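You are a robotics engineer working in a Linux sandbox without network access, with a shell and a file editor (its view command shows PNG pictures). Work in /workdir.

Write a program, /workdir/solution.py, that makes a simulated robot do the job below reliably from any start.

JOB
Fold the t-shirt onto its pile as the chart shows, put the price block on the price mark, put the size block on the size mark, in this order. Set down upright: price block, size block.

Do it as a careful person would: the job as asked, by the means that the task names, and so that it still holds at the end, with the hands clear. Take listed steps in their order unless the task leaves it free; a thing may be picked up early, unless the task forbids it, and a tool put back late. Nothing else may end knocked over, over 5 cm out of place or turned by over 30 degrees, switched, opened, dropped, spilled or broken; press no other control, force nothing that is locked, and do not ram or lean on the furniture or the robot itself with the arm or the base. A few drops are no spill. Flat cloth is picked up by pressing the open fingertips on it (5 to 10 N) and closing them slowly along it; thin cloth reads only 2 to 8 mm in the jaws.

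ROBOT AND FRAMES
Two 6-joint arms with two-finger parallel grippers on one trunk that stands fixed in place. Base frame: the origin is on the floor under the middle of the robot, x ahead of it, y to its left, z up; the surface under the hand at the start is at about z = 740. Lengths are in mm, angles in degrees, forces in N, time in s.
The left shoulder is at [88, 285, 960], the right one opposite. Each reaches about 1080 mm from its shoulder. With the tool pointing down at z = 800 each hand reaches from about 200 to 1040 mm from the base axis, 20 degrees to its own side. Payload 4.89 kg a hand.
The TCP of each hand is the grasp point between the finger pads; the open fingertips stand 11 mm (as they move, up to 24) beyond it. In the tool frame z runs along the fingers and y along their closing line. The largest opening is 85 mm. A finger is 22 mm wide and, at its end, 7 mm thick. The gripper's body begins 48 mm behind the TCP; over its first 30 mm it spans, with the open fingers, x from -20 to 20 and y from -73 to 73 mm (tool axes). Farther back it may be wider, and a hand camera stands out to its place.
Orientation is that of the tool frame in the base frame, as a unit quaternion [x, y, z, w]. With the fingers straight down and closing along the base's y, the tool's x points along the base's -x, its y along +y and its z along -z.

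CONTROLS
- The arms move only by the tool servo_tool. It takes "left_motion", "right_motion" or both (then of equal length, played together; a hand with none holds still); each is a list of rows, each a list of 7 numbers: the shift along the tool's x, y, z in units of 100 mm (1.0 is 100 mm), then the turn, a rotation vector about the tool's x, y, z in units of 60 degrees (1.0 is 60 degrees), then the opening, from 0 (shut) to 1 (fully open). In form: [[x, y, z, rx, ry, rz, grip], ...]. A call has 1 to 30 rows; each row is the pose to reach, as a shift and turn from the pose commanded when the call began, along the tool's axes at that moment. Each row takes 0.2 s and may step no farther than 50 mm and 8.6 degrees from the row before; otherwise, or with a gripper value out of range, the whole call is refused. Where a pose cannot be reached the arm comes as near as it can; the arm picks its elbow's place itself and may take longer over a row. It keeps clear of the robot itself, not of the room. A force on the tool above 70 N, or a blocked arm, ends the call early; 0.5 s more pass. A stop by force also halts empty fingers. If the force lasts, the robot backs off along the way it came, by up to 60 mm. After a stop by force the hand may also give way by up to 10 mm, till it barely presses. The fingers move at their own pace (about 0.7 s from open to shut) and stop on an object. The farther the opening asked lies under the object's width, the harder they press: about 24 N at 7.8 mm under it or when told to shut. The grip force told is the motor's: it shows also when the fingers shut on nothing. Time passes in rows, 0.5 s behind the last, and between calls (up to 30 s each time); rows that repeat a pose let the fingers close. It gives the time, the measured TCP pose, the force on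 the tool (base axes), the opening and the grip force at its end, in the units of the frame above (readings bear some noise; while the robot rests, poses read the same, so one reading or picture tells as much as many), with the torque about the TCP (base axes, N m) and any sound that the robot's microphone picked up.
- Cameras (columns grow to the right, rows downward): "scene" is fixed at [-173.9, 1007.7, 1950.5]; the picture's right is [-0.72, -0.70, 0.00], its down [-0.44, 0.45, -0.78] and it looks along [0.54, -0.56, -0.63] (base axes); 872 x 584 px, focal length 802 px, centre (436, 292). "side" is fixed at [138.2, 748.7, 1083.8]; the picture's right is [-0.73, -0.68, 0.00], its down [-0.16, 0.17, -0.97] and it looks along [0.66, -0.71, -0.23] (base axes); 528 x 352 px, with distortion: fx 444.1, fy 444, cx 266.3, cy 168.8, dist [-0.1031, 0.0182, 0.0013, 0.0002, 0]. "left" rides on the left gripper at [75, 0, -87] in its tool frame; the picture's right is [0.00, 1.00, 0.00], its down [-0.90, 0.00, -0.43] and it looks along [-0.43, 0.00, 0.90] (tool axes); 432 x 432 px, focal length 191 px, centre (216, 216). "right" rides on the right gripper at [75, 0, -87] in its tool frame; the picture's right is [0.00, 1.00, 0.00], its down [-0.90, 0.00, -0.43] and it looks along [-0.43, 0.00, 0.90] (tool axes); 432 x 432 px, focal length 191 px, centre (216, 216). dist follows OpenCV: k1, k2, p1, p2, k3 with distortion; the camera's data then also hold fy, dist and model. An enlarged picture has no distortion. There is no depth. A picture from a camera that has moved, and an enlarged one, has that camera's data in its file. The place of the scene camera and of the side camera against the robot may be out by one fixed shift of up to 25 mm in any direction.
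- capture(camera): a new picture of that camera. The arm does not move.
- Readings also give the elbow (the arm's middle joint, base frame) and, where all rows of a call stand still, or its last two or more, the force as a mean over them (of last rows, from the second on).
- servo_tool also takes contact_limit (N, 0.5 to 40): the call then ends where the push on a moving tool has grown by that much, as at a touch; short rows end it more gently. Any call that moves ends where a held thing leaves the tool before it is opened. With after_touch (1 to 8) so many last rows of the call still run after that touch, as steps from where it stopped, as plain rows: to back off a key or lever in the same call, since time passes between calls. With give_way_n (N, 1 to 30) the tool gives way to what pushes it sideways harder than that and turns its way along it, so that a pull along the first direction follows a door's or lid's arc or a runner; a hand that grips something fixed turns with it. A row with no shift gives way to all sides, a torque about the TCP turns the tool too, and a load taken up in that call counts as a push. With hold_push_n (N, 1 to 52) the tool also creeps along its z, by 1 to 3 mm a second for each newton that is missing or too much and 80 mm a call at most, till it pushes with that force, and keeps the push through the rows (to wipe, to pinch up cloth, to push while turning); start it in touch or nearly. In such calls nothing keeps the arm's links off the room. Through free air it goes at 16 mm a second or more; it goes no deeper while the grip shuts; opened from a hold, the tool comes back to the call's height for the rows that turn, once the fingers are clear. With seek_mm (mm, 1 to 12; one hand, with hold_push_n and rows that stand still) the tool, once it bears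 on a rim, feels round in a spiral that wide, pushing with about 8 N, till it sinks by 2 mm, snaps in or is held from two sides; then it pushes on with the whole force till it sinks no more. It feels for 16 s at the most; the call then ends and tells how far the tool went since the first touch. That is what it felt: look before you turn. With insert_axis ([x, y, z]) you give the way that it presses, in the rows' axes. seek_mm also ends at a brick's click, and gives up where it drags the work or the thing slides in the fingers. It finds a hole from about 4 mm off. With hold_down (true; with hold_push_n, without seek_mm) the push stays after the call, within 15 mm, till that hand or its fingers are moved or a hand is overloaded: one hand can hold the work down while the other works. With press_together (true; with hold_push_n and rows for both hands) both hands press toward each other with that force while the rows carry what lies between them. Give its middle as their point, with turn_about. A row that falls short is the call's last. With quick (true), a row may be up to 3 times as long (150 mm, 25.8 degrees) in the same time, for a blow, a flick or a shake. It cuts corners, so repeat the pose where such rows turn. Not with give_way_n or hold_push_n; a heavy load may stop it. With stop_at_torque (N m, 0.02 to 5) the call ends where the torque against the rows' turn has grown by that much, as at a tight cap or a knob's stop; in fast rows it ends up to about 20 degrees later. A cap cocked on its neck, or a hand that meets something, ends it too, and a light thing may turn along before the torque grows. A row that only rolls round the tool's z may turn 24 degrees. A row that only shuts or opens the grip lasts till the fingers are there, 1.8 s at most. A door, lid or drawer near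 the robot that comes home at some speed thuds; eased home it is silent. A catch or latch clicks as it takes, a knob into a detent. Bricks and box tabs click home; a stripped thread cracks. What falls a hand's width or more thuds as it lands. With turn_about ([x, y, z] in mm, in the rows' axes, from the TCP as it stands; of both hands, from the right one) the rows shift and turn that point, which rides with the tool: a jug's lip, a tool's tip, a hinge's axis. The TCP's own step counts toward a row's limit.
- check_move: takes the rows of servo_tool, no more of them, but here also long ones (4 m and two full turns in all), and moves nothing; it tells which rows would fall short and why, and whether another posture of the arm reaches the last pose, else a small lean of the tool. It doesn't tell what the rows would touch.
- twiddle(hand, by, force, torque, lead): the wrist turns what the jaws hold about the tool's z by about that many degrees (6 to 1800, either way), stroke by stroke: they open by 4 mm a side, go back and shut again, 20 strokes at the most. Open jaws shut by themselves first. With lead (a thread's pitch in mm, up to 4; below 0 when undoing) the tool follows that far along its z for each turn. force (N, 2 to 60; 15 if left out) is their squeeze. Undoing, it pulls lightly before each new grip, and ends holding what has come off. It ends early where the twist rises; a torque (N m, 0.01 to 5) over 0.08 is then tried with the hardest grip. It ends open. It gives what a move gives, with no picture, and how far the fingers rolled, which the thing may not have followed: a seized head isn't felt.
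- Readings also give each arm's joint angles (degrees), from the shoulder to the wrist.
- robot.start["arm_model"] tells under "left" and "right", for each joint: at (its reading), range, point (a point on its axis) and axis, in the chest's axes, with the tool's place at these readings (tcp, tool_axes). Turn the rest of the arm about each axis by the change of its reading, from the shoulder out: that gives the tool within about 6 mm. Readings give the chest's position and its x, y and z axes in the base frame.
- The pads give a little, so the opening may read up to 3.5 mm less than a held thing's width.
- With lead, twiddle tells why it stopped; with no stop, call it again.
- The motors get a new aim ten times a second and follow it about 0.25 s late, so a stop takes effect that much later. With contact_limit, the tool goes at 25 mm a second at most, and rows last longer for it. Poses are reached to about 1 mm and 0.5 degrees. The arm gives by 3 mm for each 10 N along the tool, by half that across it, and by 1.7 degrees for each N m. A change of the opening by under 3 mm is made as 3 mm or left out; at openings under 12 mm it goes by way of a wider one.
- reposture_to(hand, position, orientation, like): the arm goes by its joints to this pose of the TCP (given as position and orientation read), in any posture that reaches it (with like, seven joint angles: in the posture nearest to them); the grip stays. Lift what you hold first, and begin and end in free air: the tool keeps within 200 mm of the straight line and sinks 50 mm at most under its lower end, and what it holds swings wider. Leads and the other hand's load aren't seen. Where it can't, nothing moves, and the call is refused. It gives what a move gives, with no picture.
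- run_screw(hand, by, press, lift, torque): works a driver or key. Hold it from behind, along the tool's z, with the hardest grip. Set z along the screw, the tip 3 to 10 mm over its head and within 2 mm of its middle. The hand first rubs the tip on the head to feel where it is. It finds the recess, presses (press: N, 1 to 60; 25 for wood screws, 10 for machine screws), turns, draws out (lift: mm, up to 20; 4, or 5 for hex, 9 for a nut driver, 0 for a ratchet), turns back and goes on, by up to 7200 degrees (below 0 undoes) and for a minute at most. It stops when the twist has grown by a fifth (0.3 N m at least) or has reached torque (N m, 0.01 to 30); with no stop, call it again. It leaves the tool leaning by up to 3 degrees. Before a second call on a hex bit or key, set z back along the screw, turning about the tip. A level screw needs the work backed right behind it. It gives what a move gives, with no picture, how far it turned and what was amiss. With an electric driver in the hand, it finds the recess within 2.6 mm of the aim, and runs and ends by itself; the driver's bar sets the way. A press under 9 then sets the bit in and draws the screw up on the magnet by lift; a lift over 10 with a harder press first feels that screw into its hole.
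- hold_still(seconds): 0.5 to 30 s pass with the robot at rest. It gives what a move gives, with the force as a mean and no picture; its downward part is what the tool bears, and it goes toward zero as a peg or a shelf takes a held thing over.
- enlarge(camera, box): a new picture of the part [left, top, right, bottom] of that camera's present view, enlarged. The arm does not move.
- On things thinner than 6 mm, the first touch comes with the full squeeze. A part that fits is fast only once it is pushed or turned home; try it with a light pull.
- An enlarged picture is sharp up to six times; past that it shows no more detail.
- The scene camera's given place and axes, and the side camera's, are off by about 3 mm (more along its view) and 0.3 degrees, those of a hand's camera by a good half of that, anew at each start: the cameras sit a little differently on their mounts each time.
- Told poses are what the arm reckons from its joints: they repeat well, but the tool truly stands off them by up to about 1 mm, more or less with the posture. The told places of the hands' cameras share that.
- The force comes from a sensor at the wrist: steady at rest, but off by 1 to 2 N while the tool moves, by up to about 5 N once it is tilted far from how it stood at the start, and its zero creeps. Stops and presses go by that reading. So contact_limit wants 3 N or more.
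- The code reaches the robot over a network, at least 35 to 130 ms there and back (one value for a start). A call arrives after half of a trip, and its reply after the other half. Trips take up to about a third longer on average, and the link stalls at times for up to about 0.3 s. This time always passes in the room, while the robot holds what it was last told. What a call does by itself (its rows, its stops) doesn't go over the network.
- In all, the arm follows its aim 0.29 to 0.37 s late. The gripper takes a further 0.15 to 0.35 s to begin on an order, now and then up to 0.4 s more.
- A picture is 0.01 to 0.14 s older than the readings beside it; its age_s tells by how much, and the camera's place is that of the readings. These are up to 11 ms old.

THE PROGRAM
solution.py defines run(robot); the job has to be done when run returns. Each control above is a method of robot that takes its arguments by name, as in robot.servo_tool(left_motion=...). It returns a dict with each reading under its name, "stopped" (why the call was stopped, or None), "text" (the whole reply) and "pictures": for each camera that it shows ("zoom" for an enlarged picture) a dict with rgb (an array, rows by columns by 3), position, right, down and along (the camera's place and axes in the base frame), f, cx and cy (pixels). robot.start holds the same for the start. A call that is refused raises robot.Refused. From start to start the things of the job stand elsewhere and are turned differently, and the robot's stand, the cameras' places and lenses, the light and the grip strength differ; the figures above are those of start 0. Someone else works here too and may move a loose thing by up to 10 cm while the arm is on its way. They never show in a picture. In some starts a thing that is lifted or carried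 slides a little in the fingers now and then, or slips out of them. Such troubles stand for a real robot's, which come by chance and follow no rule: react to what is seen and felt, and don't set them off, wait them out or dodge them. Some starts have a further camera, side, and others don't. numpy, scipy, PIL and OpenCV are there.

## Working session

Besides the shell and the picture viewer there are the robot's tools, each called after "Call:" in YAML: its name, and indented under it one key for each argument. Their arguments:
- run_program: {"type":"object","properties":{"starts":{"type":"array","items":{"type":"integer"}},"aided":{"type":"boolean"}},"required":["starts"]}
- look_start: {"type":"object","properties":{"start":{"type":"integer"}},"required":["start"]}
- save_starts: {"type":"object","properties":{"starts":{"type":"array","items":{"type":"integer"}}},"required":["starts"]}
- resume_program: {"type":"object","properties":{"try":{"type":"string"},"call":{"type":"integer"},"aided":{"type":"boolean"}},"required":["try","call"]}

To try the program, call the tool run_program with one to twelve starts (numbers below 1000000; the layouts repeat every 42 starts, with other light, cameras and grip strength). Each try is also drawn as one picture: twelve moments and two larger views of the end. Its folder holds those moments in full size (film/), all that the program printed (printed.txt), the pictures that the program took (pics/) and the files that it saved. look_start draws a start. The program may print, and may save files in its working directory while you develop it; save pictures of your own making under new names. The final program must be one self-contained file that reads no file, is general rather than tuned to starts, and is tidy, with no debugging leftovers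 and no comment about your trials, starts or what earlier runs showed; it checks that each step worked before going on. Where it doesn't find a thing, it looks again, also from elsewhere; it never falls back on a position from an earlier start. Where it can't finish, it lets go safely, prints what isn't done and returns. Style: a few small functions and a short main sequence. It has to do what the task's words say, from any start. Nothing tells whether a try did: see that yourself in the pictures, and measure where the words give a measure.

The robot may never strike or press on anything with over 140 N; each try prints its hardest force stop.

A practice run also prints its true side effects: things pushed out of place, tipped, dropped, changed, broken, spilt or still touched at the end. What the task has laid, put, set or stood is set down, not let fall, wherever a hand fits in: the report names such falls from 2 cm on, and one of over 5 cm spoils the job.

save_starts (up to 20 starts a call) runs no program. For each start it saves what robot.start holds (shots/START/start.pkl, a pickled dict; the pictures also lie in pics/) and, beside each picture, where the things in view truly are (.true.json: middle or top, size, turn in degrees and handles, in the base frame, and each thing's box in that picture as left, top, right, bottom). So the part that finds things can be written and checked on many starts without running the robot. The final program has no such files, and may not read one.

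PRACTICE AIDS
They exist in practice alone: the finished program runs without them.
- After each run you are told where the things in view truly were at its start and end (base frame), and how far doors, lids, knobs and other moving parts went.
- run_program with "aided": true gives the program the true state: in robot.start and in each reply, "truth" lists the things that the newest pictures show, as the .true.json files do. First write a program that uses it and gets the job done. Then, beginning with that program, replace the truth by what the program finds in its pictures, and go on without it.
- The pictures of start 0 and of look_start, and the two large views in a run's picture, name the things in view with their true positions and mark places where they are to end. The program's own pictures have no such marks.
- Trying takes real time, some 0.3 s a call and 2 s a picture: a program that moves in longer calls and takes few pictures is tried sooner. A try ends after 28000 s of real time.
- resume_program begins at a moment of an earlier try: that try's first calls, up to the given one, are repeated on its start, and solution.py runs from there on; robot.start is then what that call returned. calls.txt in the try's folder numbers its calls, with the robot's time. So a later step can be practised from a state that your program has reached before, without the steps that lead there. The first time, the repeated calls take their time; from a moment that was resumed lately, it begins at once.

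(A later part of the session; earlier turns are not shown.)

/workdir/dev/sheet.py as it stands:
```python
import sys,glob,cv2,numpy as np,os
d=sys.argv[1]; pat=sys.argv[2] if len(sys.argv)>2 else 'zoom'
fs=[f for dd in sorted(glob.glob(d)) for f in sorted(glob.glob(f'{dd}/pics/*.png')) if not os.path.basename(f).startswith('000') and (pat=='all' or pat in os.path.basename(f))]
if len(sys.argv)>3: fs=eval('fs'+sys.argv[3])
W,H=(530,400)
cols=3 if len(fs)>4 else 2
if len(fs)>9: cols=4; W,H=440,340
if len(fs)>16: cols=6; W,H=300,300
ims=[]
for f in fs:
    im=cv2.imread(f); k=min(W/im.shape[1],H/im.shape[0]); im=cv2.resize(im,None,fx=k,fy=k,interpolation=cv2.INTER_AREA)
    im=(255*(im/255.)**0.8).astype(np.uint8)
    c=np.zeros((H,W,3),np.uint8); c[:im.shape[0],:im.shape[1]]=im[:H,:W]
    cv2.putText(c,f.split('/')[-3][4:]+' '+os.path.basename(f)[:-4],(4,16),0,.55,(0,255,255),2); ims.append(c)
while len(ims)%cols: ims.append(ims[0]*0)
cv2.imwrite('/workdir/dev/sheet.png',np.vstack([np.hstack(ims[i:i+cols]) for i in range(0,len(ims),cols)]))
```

```bash
cd /workdir; cat src/b_vision.py src/e_blocks.py; tail -5 solution.py
```

```text
# ---------------------------------------------------------------- reading pictures

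def plan_view(picture, z=0.0):
    """The picture laid onto the level plane at height z, balanced so that the table is white."""
    rgb = cv2.GaussianBlur(picture["rgb"].astype(np.float32), (0, 0), 0.7) + 2
    lens = [[picture["f"], 0, picture["cx"] - 0.5], [0, picture["f"], picture["cy"] - 0.5], [0, 0, 1]]
    axes = np.array([picture["right"], picture["down"], picture["along"]])
    corner = np.array([*PLAN_CORNER, TABLE + z]) - picture["position"]
    plan = cv2.warpPerspective(rgb, lens @ axes @ np.column_stack([Y, X, corner]), PLAN_SIZE[::-1],
                               flags=cv2.INTER_LINEAR | cv2.WARP_INVERSE_MAP)
    sample = plan[::6, ::6].reshape(-1, 3)
    pale = sample[(np.ptp(sample, axis=1) < 0.3 * sample.mean(axis=1)) & (sample.min(axis=1) > 50)]
    return plan / (np.median(pale, axis=0) if len(pale) > 50 else 160)


def coloured(plan, colour, strength=0.27):
    red, green, blue = np.moveaxis(plan, 2, 0)
    if colour == "orange":
        return (red - blue > strength * (red + blue)) & (green < 0.82 * red) & (red > 0.12)
    if colour == "yellow":
        return (green - blue > strength * (green + blue)) & (green > 0.88 * red) & (green > 0.15)
    return (blue - red > strength * (blue + red)) & (blue > 1.1 * green) & (blue > 0.2)


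def morph(mask, operation, size):
    disc = cv2.getStructuringElement(cv2.MORPH_ELLIPSE, (size, size))
    return cv2.morphologyEx(mask.astype(np.uint8), operation, disc).astype(bool)


def bulk(mask):
    """The mask without its thin lines."""
    return morph(morph(mask, cv2.MORPH_CLOSE, 9), cv2.MORPH_OPEN, 15)


def patches(mask, least_area):
    """The outlines, in base x and y, of the mask's larger patches."""
    found = cv2.findContours(mask.astype(np.uint8), cv2.RETR_EXTERNAL, cv2.CHAIN_APPROX_NONE)[0]
    return [c[:, 0, ::-1] + PLAN_CORNER.astype(float) for c in found if cv2.contourArea(c) > least_area]


def filled(outline):
    corners = np.round(outline - PLAN_CORNER)[:, ::-1].astype(np.int32)
    return cv2.fillPoly(np.zeros(PLAN_SIZE, np.uint8), [corners], 1).astype(bool)


def middle(outline):
    return np.argwhere(filled(outline)).mean(axis=0) + PLAN_CORNER


def sample(image, points):
    return ndimage.map_coordinates(image, (points - PLAN_CORNER).T, order=1, mode="nearest")


def cloth_outline(plan, near):
    """The outline of the orange patch nearest to a point, or None."""
    outlines = patches(morph(coloured(plan, "orange"), cv2.MORPH_OPEN, 7), 15000)
    return min(outlines, key=lambda o: np.linalg.norm(middle(o) - near[:2]), default=None)


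def fit_shape(outline, shape, guesses):
    """The frame that lays the shape's points onto the outline, and the share of them that lie on it."""
    inside = filled(outline)
    distance = ndimage.distance_transform_edt(~inside) - ndimage.distance_transform_edt(inside)

    def misses(shift, frame):
        return sample(distance, frame.moved(*shift).to_base(shape))

    fits = []
    for frame in guesses:
        for scale in (20, 3):
            frame = frame.moved(*optimize.least_squares(misses, np.zeros(3), args=(frame,), loss="cauchy",
                                                        f_scale=scale, x_scale=(4, 4, 1)).x)
        fits.append((frame, np.mean(abs(misses((0, 0, 0), frame)) < 10)))
    return max(fits, key=lambda fit: fit[1])


def table_edge(picture):
    """The x of the table's near edge: the colour step that runs right across the picture."""
    plan = plan_view(picture)[:260, ::5]
    usable = ndimage.binary_erosion((plan.min(axis=2) > 0.1) & ~coloured(plan, "orange"), np.ones((27, 1)))
    step = np.linalg.norm(ndimage.gaussian_filter1d(np.log(plan + 0.05), 3, axis=0, order=1), axis=2)
    return PLAN_CORNER[0] + int(np.argmax(np.percentile(step * usable, 85, axis=1)))


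def find_shirt(picture, guess):
    """The frame at the middle of the hem, and the cloth's outline; None unless the right half lies flat."""
    outline = cloth_outline(plan_view(picture, 3), guess(220))
    if outline is None:
        return None
    yaws = guess.yaw + np.array([0, -20, 20, -40, 40])
    frame, share = fit_shape(outline, SHIRT[SHIRT[:, 1] < 60], [Frame(middle(outline), yaw).moved(-230) for yaw in yaws])
    return (frame, outline) if share > 0.7 else None


def find_band(picture, guess, z):
    """Cloth with folded sides: the frame at the middle of its near end, its length and its width; or None."""
    outline = cloth_outline(plan_view(picture, z), guess(110))
    if outline is None:
        return None
    frame = guess
    for _ in range(3):
        along, left = frame.to_local(outline).T
        across = left - (left.min() + left.max()) / 2
        flank = (along > along.min() + 25) & (along < along.max() - 45)
        sides = [np.polyfit(along[flank & half], left[flank & half], 1) for half in (across > 0, across < 0)]
        start = np.median(along[(along < along.min() + 25) & (abs(across) < 70)])
        axis = np.mean(sides, axis=0)
        frame = frame.moved(start, np.polyval(axis, start), np.degrees(np.arctan(axis[0])))
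    length = along.max() - start
    return frame, length, np.polyval(sides[0] - sides[1], length / 2)


def find_pile(picture):
    """The frame at the pile's centre, heading for its collars, or None."""
    mask = ndimage.binary_fill_holes(morph(coloured(plan_view(picture, PILE[2] - 10), "orange"), cv2.MORPH_CLOSE, 9))
    fits = [fit_shape(outline, FOLDED, [Frame(middle(outline), yaw) for yaw in (0, -25, 25)])
            for outline in patches(morph(mask, cv2.MORPH_OPEN, 15), 30000)]
    frame, share = max(fits, key=lambda fit: fit[1], default=(None, 0))
    return frame if share > 0.65 else None


def find_mark(picture, name):
    """The frame at the centre of a mark, of which a part may be hidden; or None."""
    mask = coloured(plan_view(picture), COLOUR[name], 0.15)
    mask &= ~morph(bulk(mask), cv2.MORPH_DILATE, 7)
    border = np.pad(np.zeros(np.subtract(MARK, 10), np.float32), 5, constant_values=1)
    score = cv2.GaussianBlur(cv2.filter2D(mask.astype(np.float32), -1, border / border.sum()), (0, 0), 1.5)
    best = np.unravel_index(np.argmax(score), score.shape)
    return Frame(best + PLAN_CORNER) if score[best] > 0.2 else None


def find_block(picture, name, mark):
    """The block's frame, heading along its long side, or None.

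    Its footprint is what its silhouettes at table height and at the height of its top have in common.
    """
    plan = plan_view(picture)
    mask = coloured(plan, COLOUR[name], 0.2)
    outer, inner = (filled(mark.to_base(rectangle(*np.add(MARK, grown)))) for grown in (8, -18))
    on_cloth = ndimage.binary_fill_holes(morph(coloured(plan, "orange"), cv2.MORPH_CLOSE, 9))
    mask &= (~outer | inner | bulk(mask)) & ~on_cloth
    camera = np.array(picture["position"])
    for outline in sorted(patches(morph(mask, cv2.MORPH_CLOSE, 17), 500), key=len, reverse=True):
        low = cv2.convexHull(outline.astype(np.float32))
        high = low + (camera[:2] - low) * BLOCK[2] / (camera[2] - TABLE)
        area, shared = cv2.intersectConvexConvex(low, high.astype(np.float32))
        if area > 700:
            centre, size, yaw = cv2.minAreaRect(shared)
            if 44 < max(size) < 68 and 18 < min(size) < 42:
                return Frame(centre, yaw if size[0] > size[1] else yaw + 90)
    return None


def stands_at(picture, name, place):
    """Whether the block's top shows where it would if the block stood at that place."""
    top = morph(coloured(plan_view(picture, BLOCK[2]), COLOUR[name], 0.2), cv2.MORPH_CLOSE, 17)
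    return top[filled(place.to_base(rectangle(BLOCK[0] - 6, BLOCK[1] - 6)))].mean() > 0.8


# ---------------------------------------------------------------- handling blocks

def hand_points(pose):
    """Points on the outside of the fingers, the gripper's body and its camera."""
    half, tip = pose.opening / 2, finger_length(pose.opening)
    levels = [(11, half + 7, tip), (11, half + 14, tip - 20), (16, half + 26, -25), (20, half + 32, -48)]
    points = [(x * dx, y * dy, z) for dx, dy, z in levels for x in (-1, 0, 1) for y in (-1, 1)]
    points += [(x, y, -48) for x in (-20, 20) for y in (-25, 0, 25)]
    points += [(x, y, -65) for x in (55, 100) for y in (-22, 22)]
    return pose.position + np.array(points) @ pose.rotation.T


def block_points(block, z=0.0):
    return np.array([block(*point, z) for point in rectangle(*BLOCK[:2], step=13)])


def clearance(points, obstacles):
    """The least distance from the points to the obstacles, which are given as (frame, size)."""
    gaps = [np.column_stack([abs(frame.to_local(points)) - np.divide(size[:2], 2), points[:, 2] - TABLE - size[2]])
            for frame, size in obstacles]
    return min((np.linalg.norm(gap.clip(0), axis=1) + gap.max(axis=1).clip(None, 0)).min() for gap in gaps)


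def grasp(block, grip, z=0.0, gap=-OPEN):
    """The pose round a block, with a gap at each pad. grip: the tool's turn against the block, and its tilt."""
    width = BLOCK[0] if grip[0] % 180 else BLOCK[1]
    rotation = tool(block.yaw + grip[0], grip[1])
    position = block(0, 0, z + 14) - rotation[:, 2] * finger_length(width)
    return Pose(position, rotation, np.clip(width + 2 * gap, 0, OPEN))


def plan_grasp(block, mark, pile, obstacles):
    """The grip, and the place as near the mark's centre as there is room for."""
    def lack(points, room):
        return 4 * max(0, room - clearance(points, obstacles))

    def pick_cost(grip):
        pose = grasp(block, grip, gap=11)
        reach = np.linalg.norm((pose.position - 242 * pose.rotation[:, 2])[:2] - ARM_BASE["left"])
        yaw = abs(wrapped(block.yaw + grip[0]))
        return lack(hand_points(pose), 10) + 4 * max(0, reach - 880) + 4 * max(0, yaw - 140) + yaw / 30 + grip[1] / 4

    def place_cost(grip, place):
        return (lack(hand_points(grasp(place, grip, gap=5)), 4) + lack(block_points(place), 1)
                + np.linalg.norm(place.origin - mark.origin) + abs(wrapped(2 * place.yaw - 180)) / 20
                + abs(place.yaw + grip[0] - wrapped(block.yaw + grip[0])) / 60)

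    grips = {(across, tilt): pick_cost((across, tilt)) for across in (0, 90, 180, 270) for tilt in (10, 30)}
    options = [(grip, Frame(mark(-back, aside), yaw - grip[0])) for grip in grips if grips[grip] < min(grips.values()) + 25
               for yaw in (0, pile.yaw, 90, -90) for back in range(0, 29, 2) for aside in (-12, -6, 0, 6, 12)]
    return min(options, key=lambda option: grips[option[0]] + place_cost(*option))


def plan_route(block, place, grip, obstacles):
    """Poses that carry the block to just over its place, no higher than the obstacles ask."""
    start = Frame(block.origin, wrapped(block.yaw + grip[0]) - grip[0])
    corner = Frame((place.origin[0], block.origin[1]), place.yaw)
    for z in (15, BLOCK[2] + 20, PILE[2] + 60):
        for frames in ([start, place], [start, corner, place]):
            passed = [a.toward(b, t) for a, b in zip(frames, frames[1:]) for t in np.linspace(0, 1, 10)]
            room = [clearance(np.vstack([block_points(frame, z), hand_points(grasp(frame, grip, z, 0))]), obstacles)
                    for frame in passed]
            if min(room) > min(12, room[0] - 1, room[-1] - 1) or z > PILE[2]:
                return [grasp(frame, grip, z) for frame in passed[::3]] + [grasp(place, grip, z), grasp(place, grip, 15)]


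def pick_up(arms, name, mark, block, grip):
    """Take the block in the left hand, after a last look from just above it; gives where it stood."""
    arms.approach({"left": [grasp(block, grip, 130, OPEN), grasp(block, grip, 90, OPEN)]})
    seen = find_block(arms.picture("left"), name, mark)
    if seen is None or np.linalg.norm(seen.origin - block.origin) > 10 or abs(wrapped(2 * (seen.yaw - block.yaw))) > 24:
        raise Mishap("the block is no longer where it was")
    block = Frame(seen.origin, block.yaw + wrapped(2 * (seen.yaw - block.yaw)) / 2)
    arms.approach({"left": [grasp(block, grip, z, 11) for z in (90, 60, 35)]})
    arms.move({"left": [grasp(block, grip, 0, 11)]}, step=5, contact_limit=6)
    if arms.reading["stopped"]:
        raise Mishap("the fingers came down on something")
    arms.shift(["left"], 0, opening=0)
    if arms.grip_width("left") < 20:
        raise Mishap("the fingers closed beside the block")
    return block


def put_down(arms, route):
    """Carry the block along the route, lower it till it stands, and draw the hand up."""
    arms.move({"left": route}, step=30)
    arms.shift(["left"], -24 * UP, step=3, contact_limit=4)
    arms.shift(["left"], 0, opening=arms.grip_width("left") + 11)
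    arms.shift(["left"], 120 * UP)


def set_block(arms, name, marks, pile, places):
    """See to it that a block stands on its mark. places holds where each block was last set down."""
    def finder(picture):
        if name in places and stands_at(picture, name, places[name]):
            return places[name], []
        block = find_block(picture, name, marks[name])
        others = [find_block(picture, other, marks[other]) or places.get(other) for other in marks if other != name]
        return None if block is None else (block, [(other, BLOCK) for other in others if other])

    near = places.get(name, marks["price"].moved(140, 100)).origin
    for _ in range(TRIES):
        block, others = arms.find(f"the {name} block", finder, "left", near, 300)
        if block is places.get(name):
            return
        obstacles = [(pile, (*PILE[:2], PILE[2] + 40))] + others
        grip, places[name] = plan_grasp(block, marks[name], pile, obstacles)
        near = block.origin
        with recovering(arms):
            block = pick_up(arms, name, marks[name], block, grip)
            near = places[name].origin
            put_down(arms, plan_route(block, places[name], grip, obstacles))
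    raise Unfinished(f"the {name} block would not stay on its mark")


def run(robot):
    arms=Arms(_Robot(robot))
    turn_onto_pile(arms,Frame((710,-120),-90),Frame((820,130)),EDGE,-150)
    log('wall',round(_time.time()-_T0))
SHOTS=1;EDGE=587
```

Call:
resume_program:
  try: "024_start12"
  call: 68
  aided: true

```text
start 12: the program ran to its end; ended at 180 s after 43 calls; force stops 0; side effects: none; picture: runs/028_start12/film.png
truly, at the start (base frame, mm): orange t-shirt middle [840.0, -269.0, 742.0], its own corners (two of the hem, then the upper outer ends) [[620.0, -451.0, 742.0], [598.0, -119.0, 742.0], [938.0, -9.0, 743.0], [972.0, -513.0, 743.0]], the middle of its top edge [1042.0, -255.0, 742.0], 100% lying open; price block middle [767.0, 283.0, 757.0], turned -113.0 degrees; price mark top [647.0, 190.0, 740.0], turned -90.0 degrees; size block middle [885.0, 335.0, 757.0], turned -173.0 degrees; size mark top [647.0, 95.0, 740.0], turned -90.0 degrees; folded orange t-shirt middle [795.0, 112.0, 792.0], turned -84.0 degrees; folded orange t-shirt middle [808.0, 116.0, 771.0], turned -83.0 degrees; folded orange t-shirt middle [801.0, 119.0, 750.0], turned -86.0 degrees
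truly, at the end (base frame, mm): orange t-shirt middle [817.0, 121.0, 812.0], its own corners (two of the hem, then the upper outer ends) [[942.0, 170.0, 787.0], [944.0, 87.0, 780.0], [803.0, 173.0, 817.0], [836.0, 74.0, 812.0]], the middle of its top edge [912.0, 124.0, 809.0], 27% lying open; price block middle [767.0, 283.0, 757.0], turned -113.0 degrees; price mark top [647.0, 190.0, 740.0], turned -90.0 degrees; size block middle [885.0, 335.0, 757.0], turned -173.0 degrees; size mark top [647.0, 95.0, 740.0], turned -90.0 degrees; folded orange t-shirt middle [795.0, 112.0, 792.0], turned -84.0 degrees; folded orange t-shirt middle [808.0, 116.0, 771.0], turned -83.0 degrees; folded orange t-shirt middle [801.0, 119.0, 750.0], turned -86.0 degrees
```

```bash
cd /workdir; python3 dev/sheet.py 'runs/028*' zoom '[2:-1]'; cat runs/028*/log.txt | cut -c1-230
```

```text
[1] make_way<look t=123 | r [ 700 -232 1070] e[ 0.2 -0.2  0.2] F[ 0.  -0.1 -0.2] w85.2 f0.0 
   truth 780.0 [[649, -340, 755], [732, -339, 744], [637, -223, 751], [736, -246, 754]] [695.0, -329.0, 742.0]
[2] capture right
  > find_band (F(695,-124,-90.7) 216.1 181.6)
[3] enlarge right
[4] approach<slide t=126 | r [ 693 -224  764] e[-0.5  0.7  1.1] F[ 0.2 -0.3  2.1] w85.2 f0.6 
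[5] press<slide t=128 | r [ 694 -224  761] e[ 0.2  0.5 -1.7] F[-0.4 -0.5  6.1] w85.2 f0.5 
[6] slide<turn_to_edge t=132 | r [ 658 -149  761] e[ 0.7  0.3 -0.1] F[ 2.2 -0.1  6. ] w85.6 f0.6 
[7] slide<turn_to_edge t=133 | r [ 657 -149  818] e[-0.7  0.2 -3.1] F[ 0.  -0.1 -0.2] w85.2 f0.0 
[8] make_way<look t=135 | r [ 636 -150 1071] e[ 0.9 -0.2  0.7] F[ 0.3 -0.1 -0.3] w85.2 f0.0 
   truth 777.0 [[544, -106, 731], [551, -191, 724], [655, -92, 750], [635, -192, 752]] [563.0, -153.0, 723.0]
[9] capture right
  > find_band (F(760,-145,-179.0) 211.7 179.4)
[10] enlarge right
[11] make_way<look t=138 | r [ 600 -520 1000] e[-0.3 -0.4  0.5] F[-0.1  0.3 -0.1] w85.2 f0.1 
[12] make_way<look t=140 | l [ 801  148 1070] e[-0.6  0.6  0.2] F[-0.4 -0.2  0.2] w85.2 f0.0 
   truth 777.0 [[544, -106, 731], [551, -191, 724], [655, -92, 750], [635, -192, 752]] [563.0, -153.0, 723.0]
[13] capture left
  > find_pile F(795,114,6.3)
[14] approach<lay_on_pile t=144 | l [578 -78 731] e[ 0.1 -1.7  1.6] F[ 2.4 -1.6  3.3] w60.5 f0.3 | r [ 577 -218  731] e[0.1 0.1 1. ] F[0.3 3.  3.5] w59.5 f1.2 
   truth 779.0 [[568, -102, 752], [571, -194, 745], [680, -92, 750], [660, -191, 752]] [580.0, -152.0, 741.0]
[15] capture side
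[16] enlarge side
[17] enlarge left
[18] lay_on_pile<turn_onto_pile t=146 | l [578 -78 778] e[ 0.3 -1.4  1.5] F[ 2.7 -0.7  1.4] w60.1 f0.0 | r [ 577 -218  777] e[-0.1  0.1  0.4] F[1.4 3.2 1.1] w59.2 f0.0 
[19] enlarge side
[20] enlarge left
[21] carry<lay_on_pile t=149 | l [561 -74 755] e[0.8 0.1 2.7] F[ 4.6 -0.7  8.2] w5.9 f11.7 | r [ 559 -219  756] e[0.2 0.2 3.4] F[2.6 2.9 9.3] w4.7 f20.9 
[22] enlarge side
[23] enlarge left
[24] carry<lay_on_pile t=152 | l [704 -74 956] e[0.5 0.2 0.2] F[ 2.2 -2.1  0.8] w4.7 f20.6 | r [ 704 -220  957] e[ 0.6 -0.8  1. ] F[0.6 2.7 0.8] w4.7 f20.9 
[25] enlarge side
[26] carry<lay_on_pile t=157 | l [ 672  174 1032] e[ 0.6 -0.4 -0.1] F[ 1.9 -1.7  1.9] w4.7 f20.0 | r [ 688   30 1034] e[ 1.4 -0.4  0.9] F[1.  2.  0.8] w4.7 f21.1 
[27] enlarge side
[28] carry<lay_on_pile t=159 | l [778 186 958] e[ 0.8 -0.4 -0.4] F[ 1.7 -2.1  1.7] w4.7 f21.4 | r [792  42 958] e[ 0.3  0.1 -0.4] F[0.4 2.7 1.9] w4.7 f21.2 
[29] enlarge side
[30] carry<lay_on_pile t=162 | l [842 193 844] e[ 0.6 -0.2  0.9] F[ 1.8 -1.8  3.3] w4.7 f20.7 | r [857  48 845] e[ 0.5 -0.4  0.8] F[1.5 2.7 3.1] w4.7 f21.0 
[31] enlarge side
[32] lay_on_pile<turn_onto_pile t=164 | l [873 196 944] e[ 1.2 -0.3  0.4] F[ 2.2 -1.2  1.3] w29.4 f0.0 | r [887  52 944] e[-0.4  0.1 -0.5] F[0.8 2.4 1.2] w29.4 f0.1 
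[33] make_way<look t=168 | r [ 599 -520  999] e[-1.4  0.3 -0.8] F[0.4 0.5 0. ] w85.2 f0.1 
[34] make_way<look t=171 | l [ 798  138 1100] e[ 0.5 -0.4 -0.1] F[ 0.  -0.2 -0.1] w85.2 f0.1 
   truth 837.0 [[942, 170, 787], [944, 87, 780], [803, 173, 817], [836, 74, 812]] [912.0, 124.0, 809.0]
[35] capture left
  > find_band (F(689,108,5.5) 239.6 183.2)
  pile fold end F(684,102,6.3)
[36] g<run t=174 | l [724 258 957] e[ 0.6 -0.3 -0. ] F[ 1.2 -0.9  0.8] w85.2 f0.1 
[37] enlarge left
[38] make_way<g t=177 | l [ 809   39 1090] e[-1.3  0.  -0.4] F[ 0.3 -0.7  0.1] w85.2 f0.0 
[39] enlarge left
[40] make_way<g t=178 | l [ 741  114 1090] e[ 0.4  0.1 -0.3] F[ 0.1 -0.2  0. ] w85.2 f0.2 
[41] enlarge left
[42] make_way<g t=180 | l [ 811  188 1090] e[ 0.6 -0.3  0.3] F[-0.3 -0.3  0. ] w85.2 f0.2 
[43] enlarge left
wall 194
```

View /workdir/dev/sheet.png

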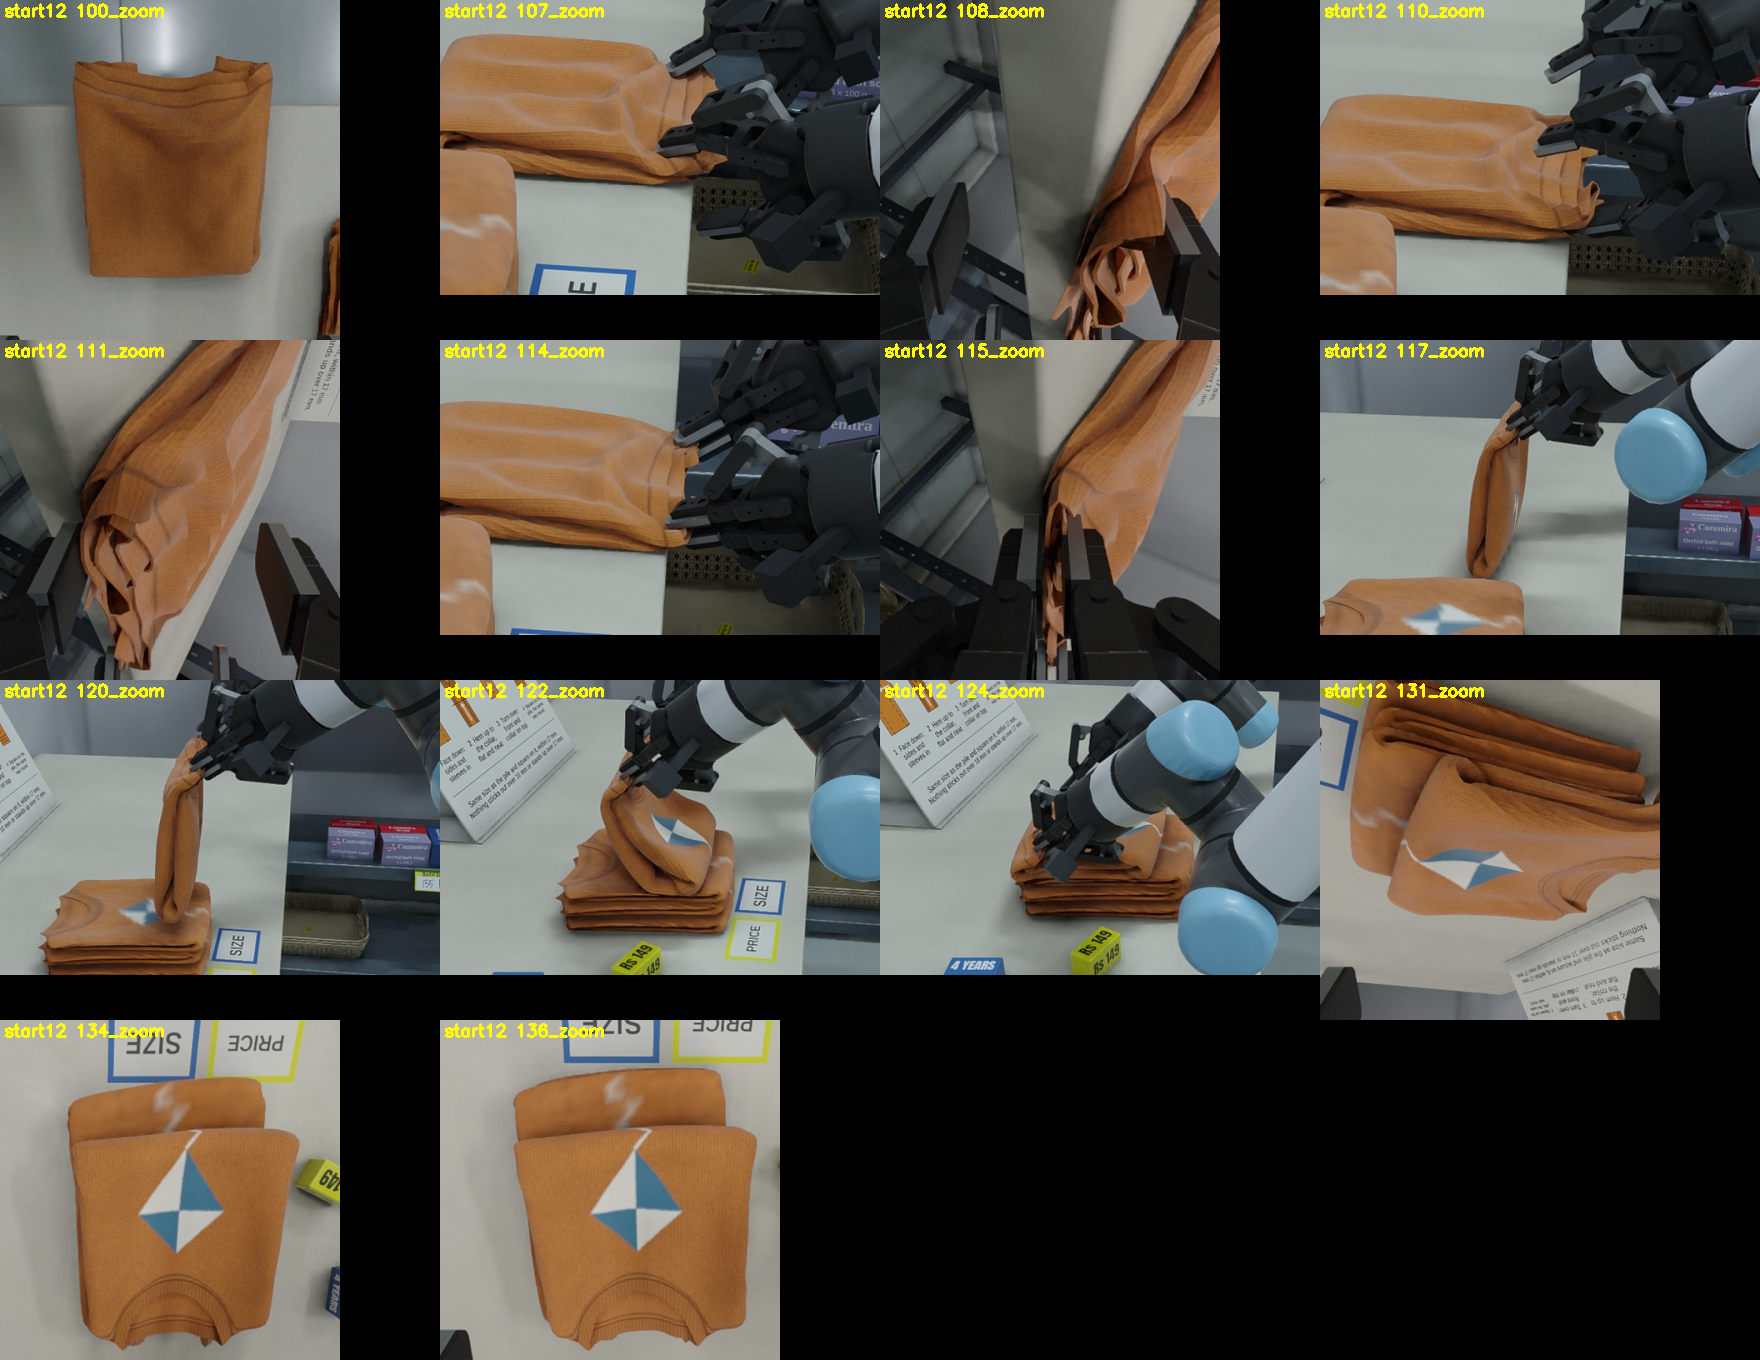

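```bash
cd /workdir/dev; python3 scan.py '../runs/028*/scan*'; ls ../runs/028*/pics | head -60; cat scan.py
```

```text
028/12_043_pile z pct 5,25,50,75,95,99.5: [10. 17. 22. 28. 34. 35.]
089_zoom.json
089_zoom.png
091_right.json
091_right.png
092_zoom.json
092_zoom.png
099_right.json
099_right.png
100_zoom.json
100_zoom.png
104_left.json
104_left.png
106_side.json
106_side.png
107_zoom.json
107_zoom.png
108_zoom.json
108_zoom.png
110_zoom.json
110_zoom.png
111_zoom.json
111_zoom.png
114_zoom.json
114_zoom.png
115_zoom.json
115_zoom.png
117_zoom.json
117_zoom.png
120_zoom.json
120_zoom.png
122_zoom.json
122_zoom.png
124_zoom.json
124_zoom.png
129_left.json
129_left.png
131_zoom.json
131_zoom.png
134_zoom.json
134_zoom.png
136_zoom.json
136_zoom.png
138_zoom.json
138_zoom.png
import sys,glob,pickle,cv2,numpy as np,os
from rect import project
from scipy import ndimage
def sweep(f):
    d=pickle.load(open(f,'rb')); a=np.radians(d['yaw']); u=np.array([np.cos(a),np.sin(a),0]); v=np.array([-u[1],u[0],0]); ha,hs=d['half']; k=1.25
    A,S=np.meshgrid(np.arange(ha,-ha,-1/k),np.arange(hs,-hs,-1/k),indexing='ij'); X0=d['origin']+A[...,None]*u+S[...,None]*v
    zs=np.arange(-4,64,1.5); G=[]
    for p in d['pics']:
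        g=np.log(p['rgb'].astype(np.float32)[...,:2].sum(2)+10); g=cv2.GaussianBlur(g,(0,0),.7)-cv2.GaussianBlur(g,(0,0),3.5); G.append(g/np.sqrt(cv2.GaussianBlur(g*g,(0,0),5)+1e-5))
    C=[];maps=[]
    for z in zs:
        M=[(project(p,X0+[0,0,d['z0']+z])-.5).astype(np.float32) for p in d['pics']]; maps.append(M[1])
        W=[cv2.remap(g,m[...,0],m[...,1],cv2.INTER_LINEAR) for g,m in zip(G,M)]
        C.append(-cv2.GaussianBlur(W[0]*W[1]+W[1]*W[2]+W[0]*W[2],(0,0),3))
    C=np.array(C); T=np.zeros_like(C)
    for ax in(1,2):
        for rev in(1,-1):
            V=np.moveaxis(C,ax,0)[::rev]; O=np.moveaxis(T,ax,0)[::rev]; L=V[0].copy()
            for i in range(len(V)):
                m=L.min(0); L=V[i]+np.minimum(np.minimum(L,ndimage.minimum_filter1d(L,3,axis=0)+.8),m+10)-m; O[i]+=L
    I=ndimage.median_filter(T.argmin(0),7); Z=zs[I]; m=np.take_along_axis(np.array(maps),I[None,...,None],0)[0]
    im=cv2.remap(np.ascontiguousarray(d['pics'][1]['rgb']),m[...,0],m[...,1],cv2.INTER_LINEAR); r,g,b=np.moveaxis(im.astype(float),2,0)
    o=ndimage.binary_opening(ndimage.binary_fill_holes(ndimage.binary_closing((r-b)>.27*(r+b),iterations=4)),iterations=3)
    if d['z0']: o&=Z>1
    col=cv2.applyColorMap(np.clip(Z/50*255,0,255).astype(np.uint8),cv2.COLORMAP_TURBO); col[~o]=40
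    e=ndimage.binary_erosion(o,iterations=5); q=np.percentile(Z[e],[5,25,50,75,95,99.5]).round() if e.any() else 0
    im=(255*(im[...,::-1]/255.)**.75).astype(np.uint8)
    col=(col*.85+.15*im).astype(np.uint8)
    if ha<150:
        for x in(im,col): cv2.rectangle(x,(int((hs-91)*k),int((ha-112)*k)),(int((hs+91)*k),int((ha+112)*k)),(255,255,255),1)
    out=np.hstack([im,col]); name=f.split('/')[-2][:3]+'/'+f.split('start')[-1][:-4].replace('/scan','')
    cv2.putText(out,name,(3,12),0,.45,(0,255,255),1); cv2.putText(out,str(q),(im.shape[1]+3,12),0,.45,(255,255,255),1); print(name,'z pct 5,25,50,75,95,99.5:',q)
    return out
if __name__=='__main__':
    fs=[f for a in sys.argv[1:] for f in sorted(glob.glob(a))]; ims=[sweep(f) for f in fs]
    rows=[]; 
    for h in sorted({i.shape[0] for i in ims},reverse=True):
        g=[i for i in ims if i.shape[0]==h]
        for j in range(0,len(g),3): r=np.hstack(g[j:j+3]); rows.append(r)
    W=max(r.shape[1] for r in rows); cv2.imwrite('/workdir/dev/t.png',np.vstack([np.pad(r,((0,0),(0,W-r.shape[1]),(0,0))) for r in rows]))
```

View /workdir/dev/t.png

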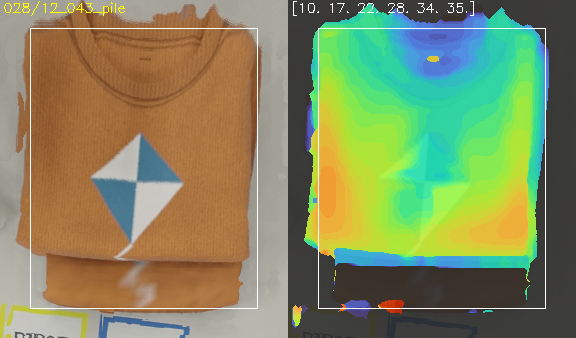

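```bash
cd /workdir; for s in 4 6 10 12; do echo == $s; grep -n -A14 "^\[6[2-8]\]" runs/024_start$s/log.txt | grep -E "truth|find_band|collar_end" | sort -u -t- -k1,1n | head -8 | cut -c1-200; done; ls runs/024_start12/pics | tr '\n' ' '
```

```text
== 4
89-   truth 784.0 [[700, -328, 750], [781, -333, 745], [706, -233, 752], [788, -242, 755]] [744.0, -330.0, 742.0]
94-   truth 784.0 [[700, -328, 750], [781, -333, 745], [706, -233, 752], [788, -242, 755]] [744.0, -330.0, 742.0]
96-  > find_band (F(748,-123,-91.0) 215.9 187.3)
108-   truth 862.0 [[919, 228, 803], [925, 107, 804], [927, 191, 836], [951, 113, 822]] [976.0, 152.0, 806.0]
111-  > find_band (F(767,126,3.9) 257.6 150.6)
== 6
89-   truth 783.0 [[643, -335, 752], [767, -339, 744], [660, -218, 753], [748, -228, 754]] [712.0, -322.0, 742.0]
94-   truth 783.0 [[643, -335, 752], [767, -339, 744], [660, -218, 753], [748, -228, 754]] [712.0, -322.0, 742.0]
96-  > find_band (F(703,-120,-91.3) 214.7 194.8)
108-   truth 849.0 [[919, 218, 811], [939, 114, 805], [837, 198, 834], [875, 114, 828]] [945.0, 173.0, 804.0]
111-  > find_band (F(751,122,11.1) 229.7 173.6)
== 10
89-   truth 778.0 [[649, -333, 746], [744, -336, 750], [642, -218, 753], [741, -235, 754]] [698.0, -321.0, 742.0]
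94-   truth 778.0 [[649, -333, 746], [744, -336, 750], [642, -218, 753], [741, -235, 754]] [698.0, -321.0, 742.0]
96-  > find_band (F(692,-119,-89.3) 217.4 191.1)
108-   truth 857.0 [[837, 234, 808], [822, 121, 807], [879, 111, 791], [870, 201, 803]] [841.0, 93.0, 823.0]
111-  > find_band (F(655,160,0.9) 227.2 177.2)
== 12
89-   truth 780.0 [[649, -340, 755], [732, -339, 744], [637, -223, 751], [736, -246, 754]] [695.0, -329.0, 742.0]
94-   truth 780.0 [[649, -340, 755], [732, -339, 744], [637, -223, 751], [736, -246, 754]] [695.0, -329.0, 742.0]
96-  > find_band (F(695,-124,-90.7) 216.2 181.8)
108-   truth 857.0 [[867, 141, 808], [868, 55, 808], [861, 168, 822], [881, 95, 803]] [907.0, 108.0, 804.0]
111-  > find_band (F(690,99,9.0) 237.8 170.2)
000_left.json 000_left.png 000_right.json 000_right.png 000_scene.json 000_scene.png 000_side.json 000_side.png 003_left.json 003_left.png 007_right.json 007_right.png 017_right.json 017_right.png 029_right.json 029_right.png 030_zoom.json 030_zoom.png 039_right.json 039_right.png 051_right.json 051_right.png 052_zoom.json 052_zoom.png 053_right.json 053_right.png 062_right.json 062_right.png 063_zoom.json 063_zoom.png 072_right.json 072_right.png 078_right.json 078_right.png 082_left.json 082_left.png 086_right.json 086_right.png 087_zoom.json 087_zoom.png 101_left.json 101_left.png 102_zoom.json 102_zoom.png 104_zoom.json 104_zoom.png 106_zoom.json 106_zoom.png 108_zoom.json 108_zoom.png 111_zoom.json 111_zoom.png 113_left.json 113_left.png 115_left.json 115_left.png 126_left.json 126_left.png 128_left.json 128_left.png 130_left.json 130_left.png 141_left.json 141_left.png 
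```

```bash
cd /workdir; sed -n '/^\[4[5-9]\]/,/^\[70\]/p' runs/024_start12/log.txt | cut -c1-220; cat dev/sheet.py; cat dev/mk.sh
```

```text
[45] slide<fold_hem t=89 | l [ 634 -110  824] e[ 0.6  0.1 -4.3] F[ 1.4 -1.4  1. ] w0.0 f16.5 | r [ 644 -471  823] e[ 0.  -0.  -3.8] F[0.1 0.3 0. ] w0.0 f16.7 
[46] make_way<look t=91 | l [ 560  170 1000] e[ 0.2 -0.   0.5] F[ 0.  -0.4 -0.3] w84.9 f0.1 
[47] make_way<look t=93 | r [ 680 -289 1069] e[ 0.3  1.3 -0.8] F[-0.3 -0.2  0.1] w85.2 f0.1 
   truth 763.0 [[656, -75, 758], [729, -79, 758], [636, -393, 751], [732, -413, 758]] [690.0, -499.0, 742.0]
[48] capture right
  > find_band (F(696,-74,-90.6) 438.0 186.2)
[49] enlarge right
[50] approach<pinch t=96 | l [622 -79 769] e[ 0.2 -0.4  0.9] F[ 1.4 -1.8  2.3] w38.4 f0.1 | r [767 -80 768] e[0.5 0.1 0.8] F[0.2 0.2 0.7] w38.4 f0.1 
[51] press<pinch t=97 | l [626 -79 766] e[ 3.7 -0.9 -2.4] F[ 0.  -2.3  6.9] w38.8 f0.7 | r [768 -80 765] e[ 1.2  0.2 -1.6] F[-1.   0.5  7.6] w38.8 f1.1 
[52] pinch<turn_hem_over t=99 | l [626 -98 767] e[0.3 0.5 1.4] F[ 1.2  0.2 10.5] w3.7 f20.9 | r [768 -98 768] e[0.2 1.  2.3] F[0.  2.1 6.9] w4.0 f20.9 
[53] pinch<turn_hem_over t=100 | l [626 -98 772] e[ 0.1  0.  -4. ] F[ 1.2 -1.9  1.7] w3.1 f21.1 | r [768 -99 772] e[-0.4 -0.9 -5. ] F[0.  0.6 0.1] w4.0 f20.9 
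[54] carry<turn_hem_over t=102 | l [622 -56 996] e[ 0.5 -0.8 -0.5] F[ 1.3 -2.6  1.2] w3.1 f21.1 | r [767 -58 996] e[ 0.5 -1.6  0.7] F[-0.1  0.1 -0.3] w4.0 f20.7 
[55] carry<turn_hem_over t=104 | l [ 620 -139  937] e[-0.1 -1.4  0.6] F[ 2.  -1.8  1.7] w3.1 f21.1 | r [ 767 -139  935] e[ 0.6 -0.   0.1] F[-0.2  0.8  0.4] w4.0 f21.0 
   truth 935.0 [[652, -137, 926], [734, -148, 935], [637, -223, 751], [734, -241, 758]] [695.0, -329.0, 742.0]
[56] capture right
  > collar_end 272.0
[57] carry<turn_hem_over t=107 | l [ 619 -291  787] e[ 0.3 -0.6 -0.1] F[ 2.2 -2.   1.9] w3.1 f20.5 | r [ 765 -291  785] e[ 1.   0.6 -0.5] F[ 0.1 -0.2  0.7] w4.0 f20.9 
[58] release<turn_hem_over t=109 | l [ 619 -321  849] e[-0.1 -0.9 -0.8] F[ 1.4 -1.9  1.5] w24.5 f0.0 | r [ 765 -322  848] e[ 1.1  0.2 -0.5] F[ 0.2 -0.1  0. ] w23.9 f0.1 
[59] make_way<look t=112 | l [ 559  169 1000] e[-0.6 -1.4  0.5] F[ 0.  -0.5  0.1] w85.2 f0.1 
[60] make_way<look t=114 | r [ 681 -290 1069] e[ 0.9 -0.5 -1.1] F[ 0.1 -0.4 -0.1] w85.2 f0.0 
   truth 780.0 [[649, -340, 755], [732, -339, 744], [637, -223, 751], [736, -246, 754]] [695.0, -329.0, 742.0]
[61] capture right
  > find_band (F(696,-121,-90.5) 221.8 185.2)
[62] make_way<look t=116 | r [ 599 -520 1000] e[-0.9 -0.2  0.5] F[ 0.3  0.3 -0.2] w85.2 f0.1 
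[63] make_way<look t=118 | l [ 795  130 1069] e[-0.  -0.2 -1.1] F[-0.3 -0.3 -0.1] w85.2 f0.1 
   truth 780.0 [[649, -340, 755], [732, -339, 744], [637, -223, 751], [736, -246, 754]] [695.0, -329.0, 742.0]
[64] capture left
  > find_pile F(796,114,6.6)
[65] make_way<look t=120 | l [ 560  171 1000] e[ 0.2  0.7 -0.5] F[-0.3 -0.5  0. ] w85.2 f0.0 
[66] make_way<look t=122 | r [ 685 -232 1070] e[-0.5  0.1  0.5] F[ 0.2 -0.2 -0.2] w85.2 f0.1 
   truth 780.0 [[649, -340, 755], [732, -339, 744], [637, -223, 751], [736, -246, 754]] [695.0, -329.0, 742.0]
[67] capture right
  > find_band (F(695,-124,-90.7) 216.2 181.8)
[68] enlarge right
[69] make_way<turn_onto_pile t=124 | r [ 599 -520 1000] e[-1.1 -0.1  0.3] F[0.2 0.3 0.3] w85.2 f0.1 
[70] approach<pinch t=127 | l [ 694 -131  766] e[-0.7 -0.   1. ] F[-0.4  0.3  4.5] w48.7 f0.7 
import sys,glob,cv2,numpy as np,os
d=sys.argv[1]; pat=sys.argv[2] if len(sys.argv)>2 else 'zoom'
fs=[f for dd in sorted(glob.glob(d)) for f in sorted(glob.glob(f'{dd}/pics/*.png')) if not os.path.basename(f).startswith('000') and (pat=='all' or pat in os.path.basename(f))]
if len(sys.argv)>3: fs=eval('fs'+sys.argv[3])
W,H=(530,400)
cols=3 if len(fs)>4 else 2
if len(fs)>9: cols=4; W,H=440,340
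if len(fs)>16: cols=6; W,H=300,300
ims=[]
for f in fs:
    im=cv2.imread(f); k=min(W/im.shape[1],H/im.shape[0]); im=cv2.resize(im,None,fx=k,fy=k,interpolation=cv2.INTER_AREA)
    im=(255*(im/255.)**0.8).astype(np.uint8)
    c=np.zeros((H,W,3),np.uint8); c[:im.shape[0],:im.shape[1]]=im[:H,:W]
    cv2.putText(c,f.split('/')[-3][4:]+' '+os.path.basename(f)[:-4],(4,16),0,.55,(0,255,255),2); ims.append(c)
while len(ims)%cols: ims.append(ims[0]*0)
cv2.imwrite('/workdir/dev/sheet.png',np.vstack([np.hstack(ims[i:i+cols]) for i in range(0,len(ims),cols)]))
#!/bin/bash
# mk.sh [extra files in dev]  -> solution.py
cd /workdir; cat src/[a-f]_*.py > solution.py
for f in "$@"; do cat dev/$f >> solution.py; done
```

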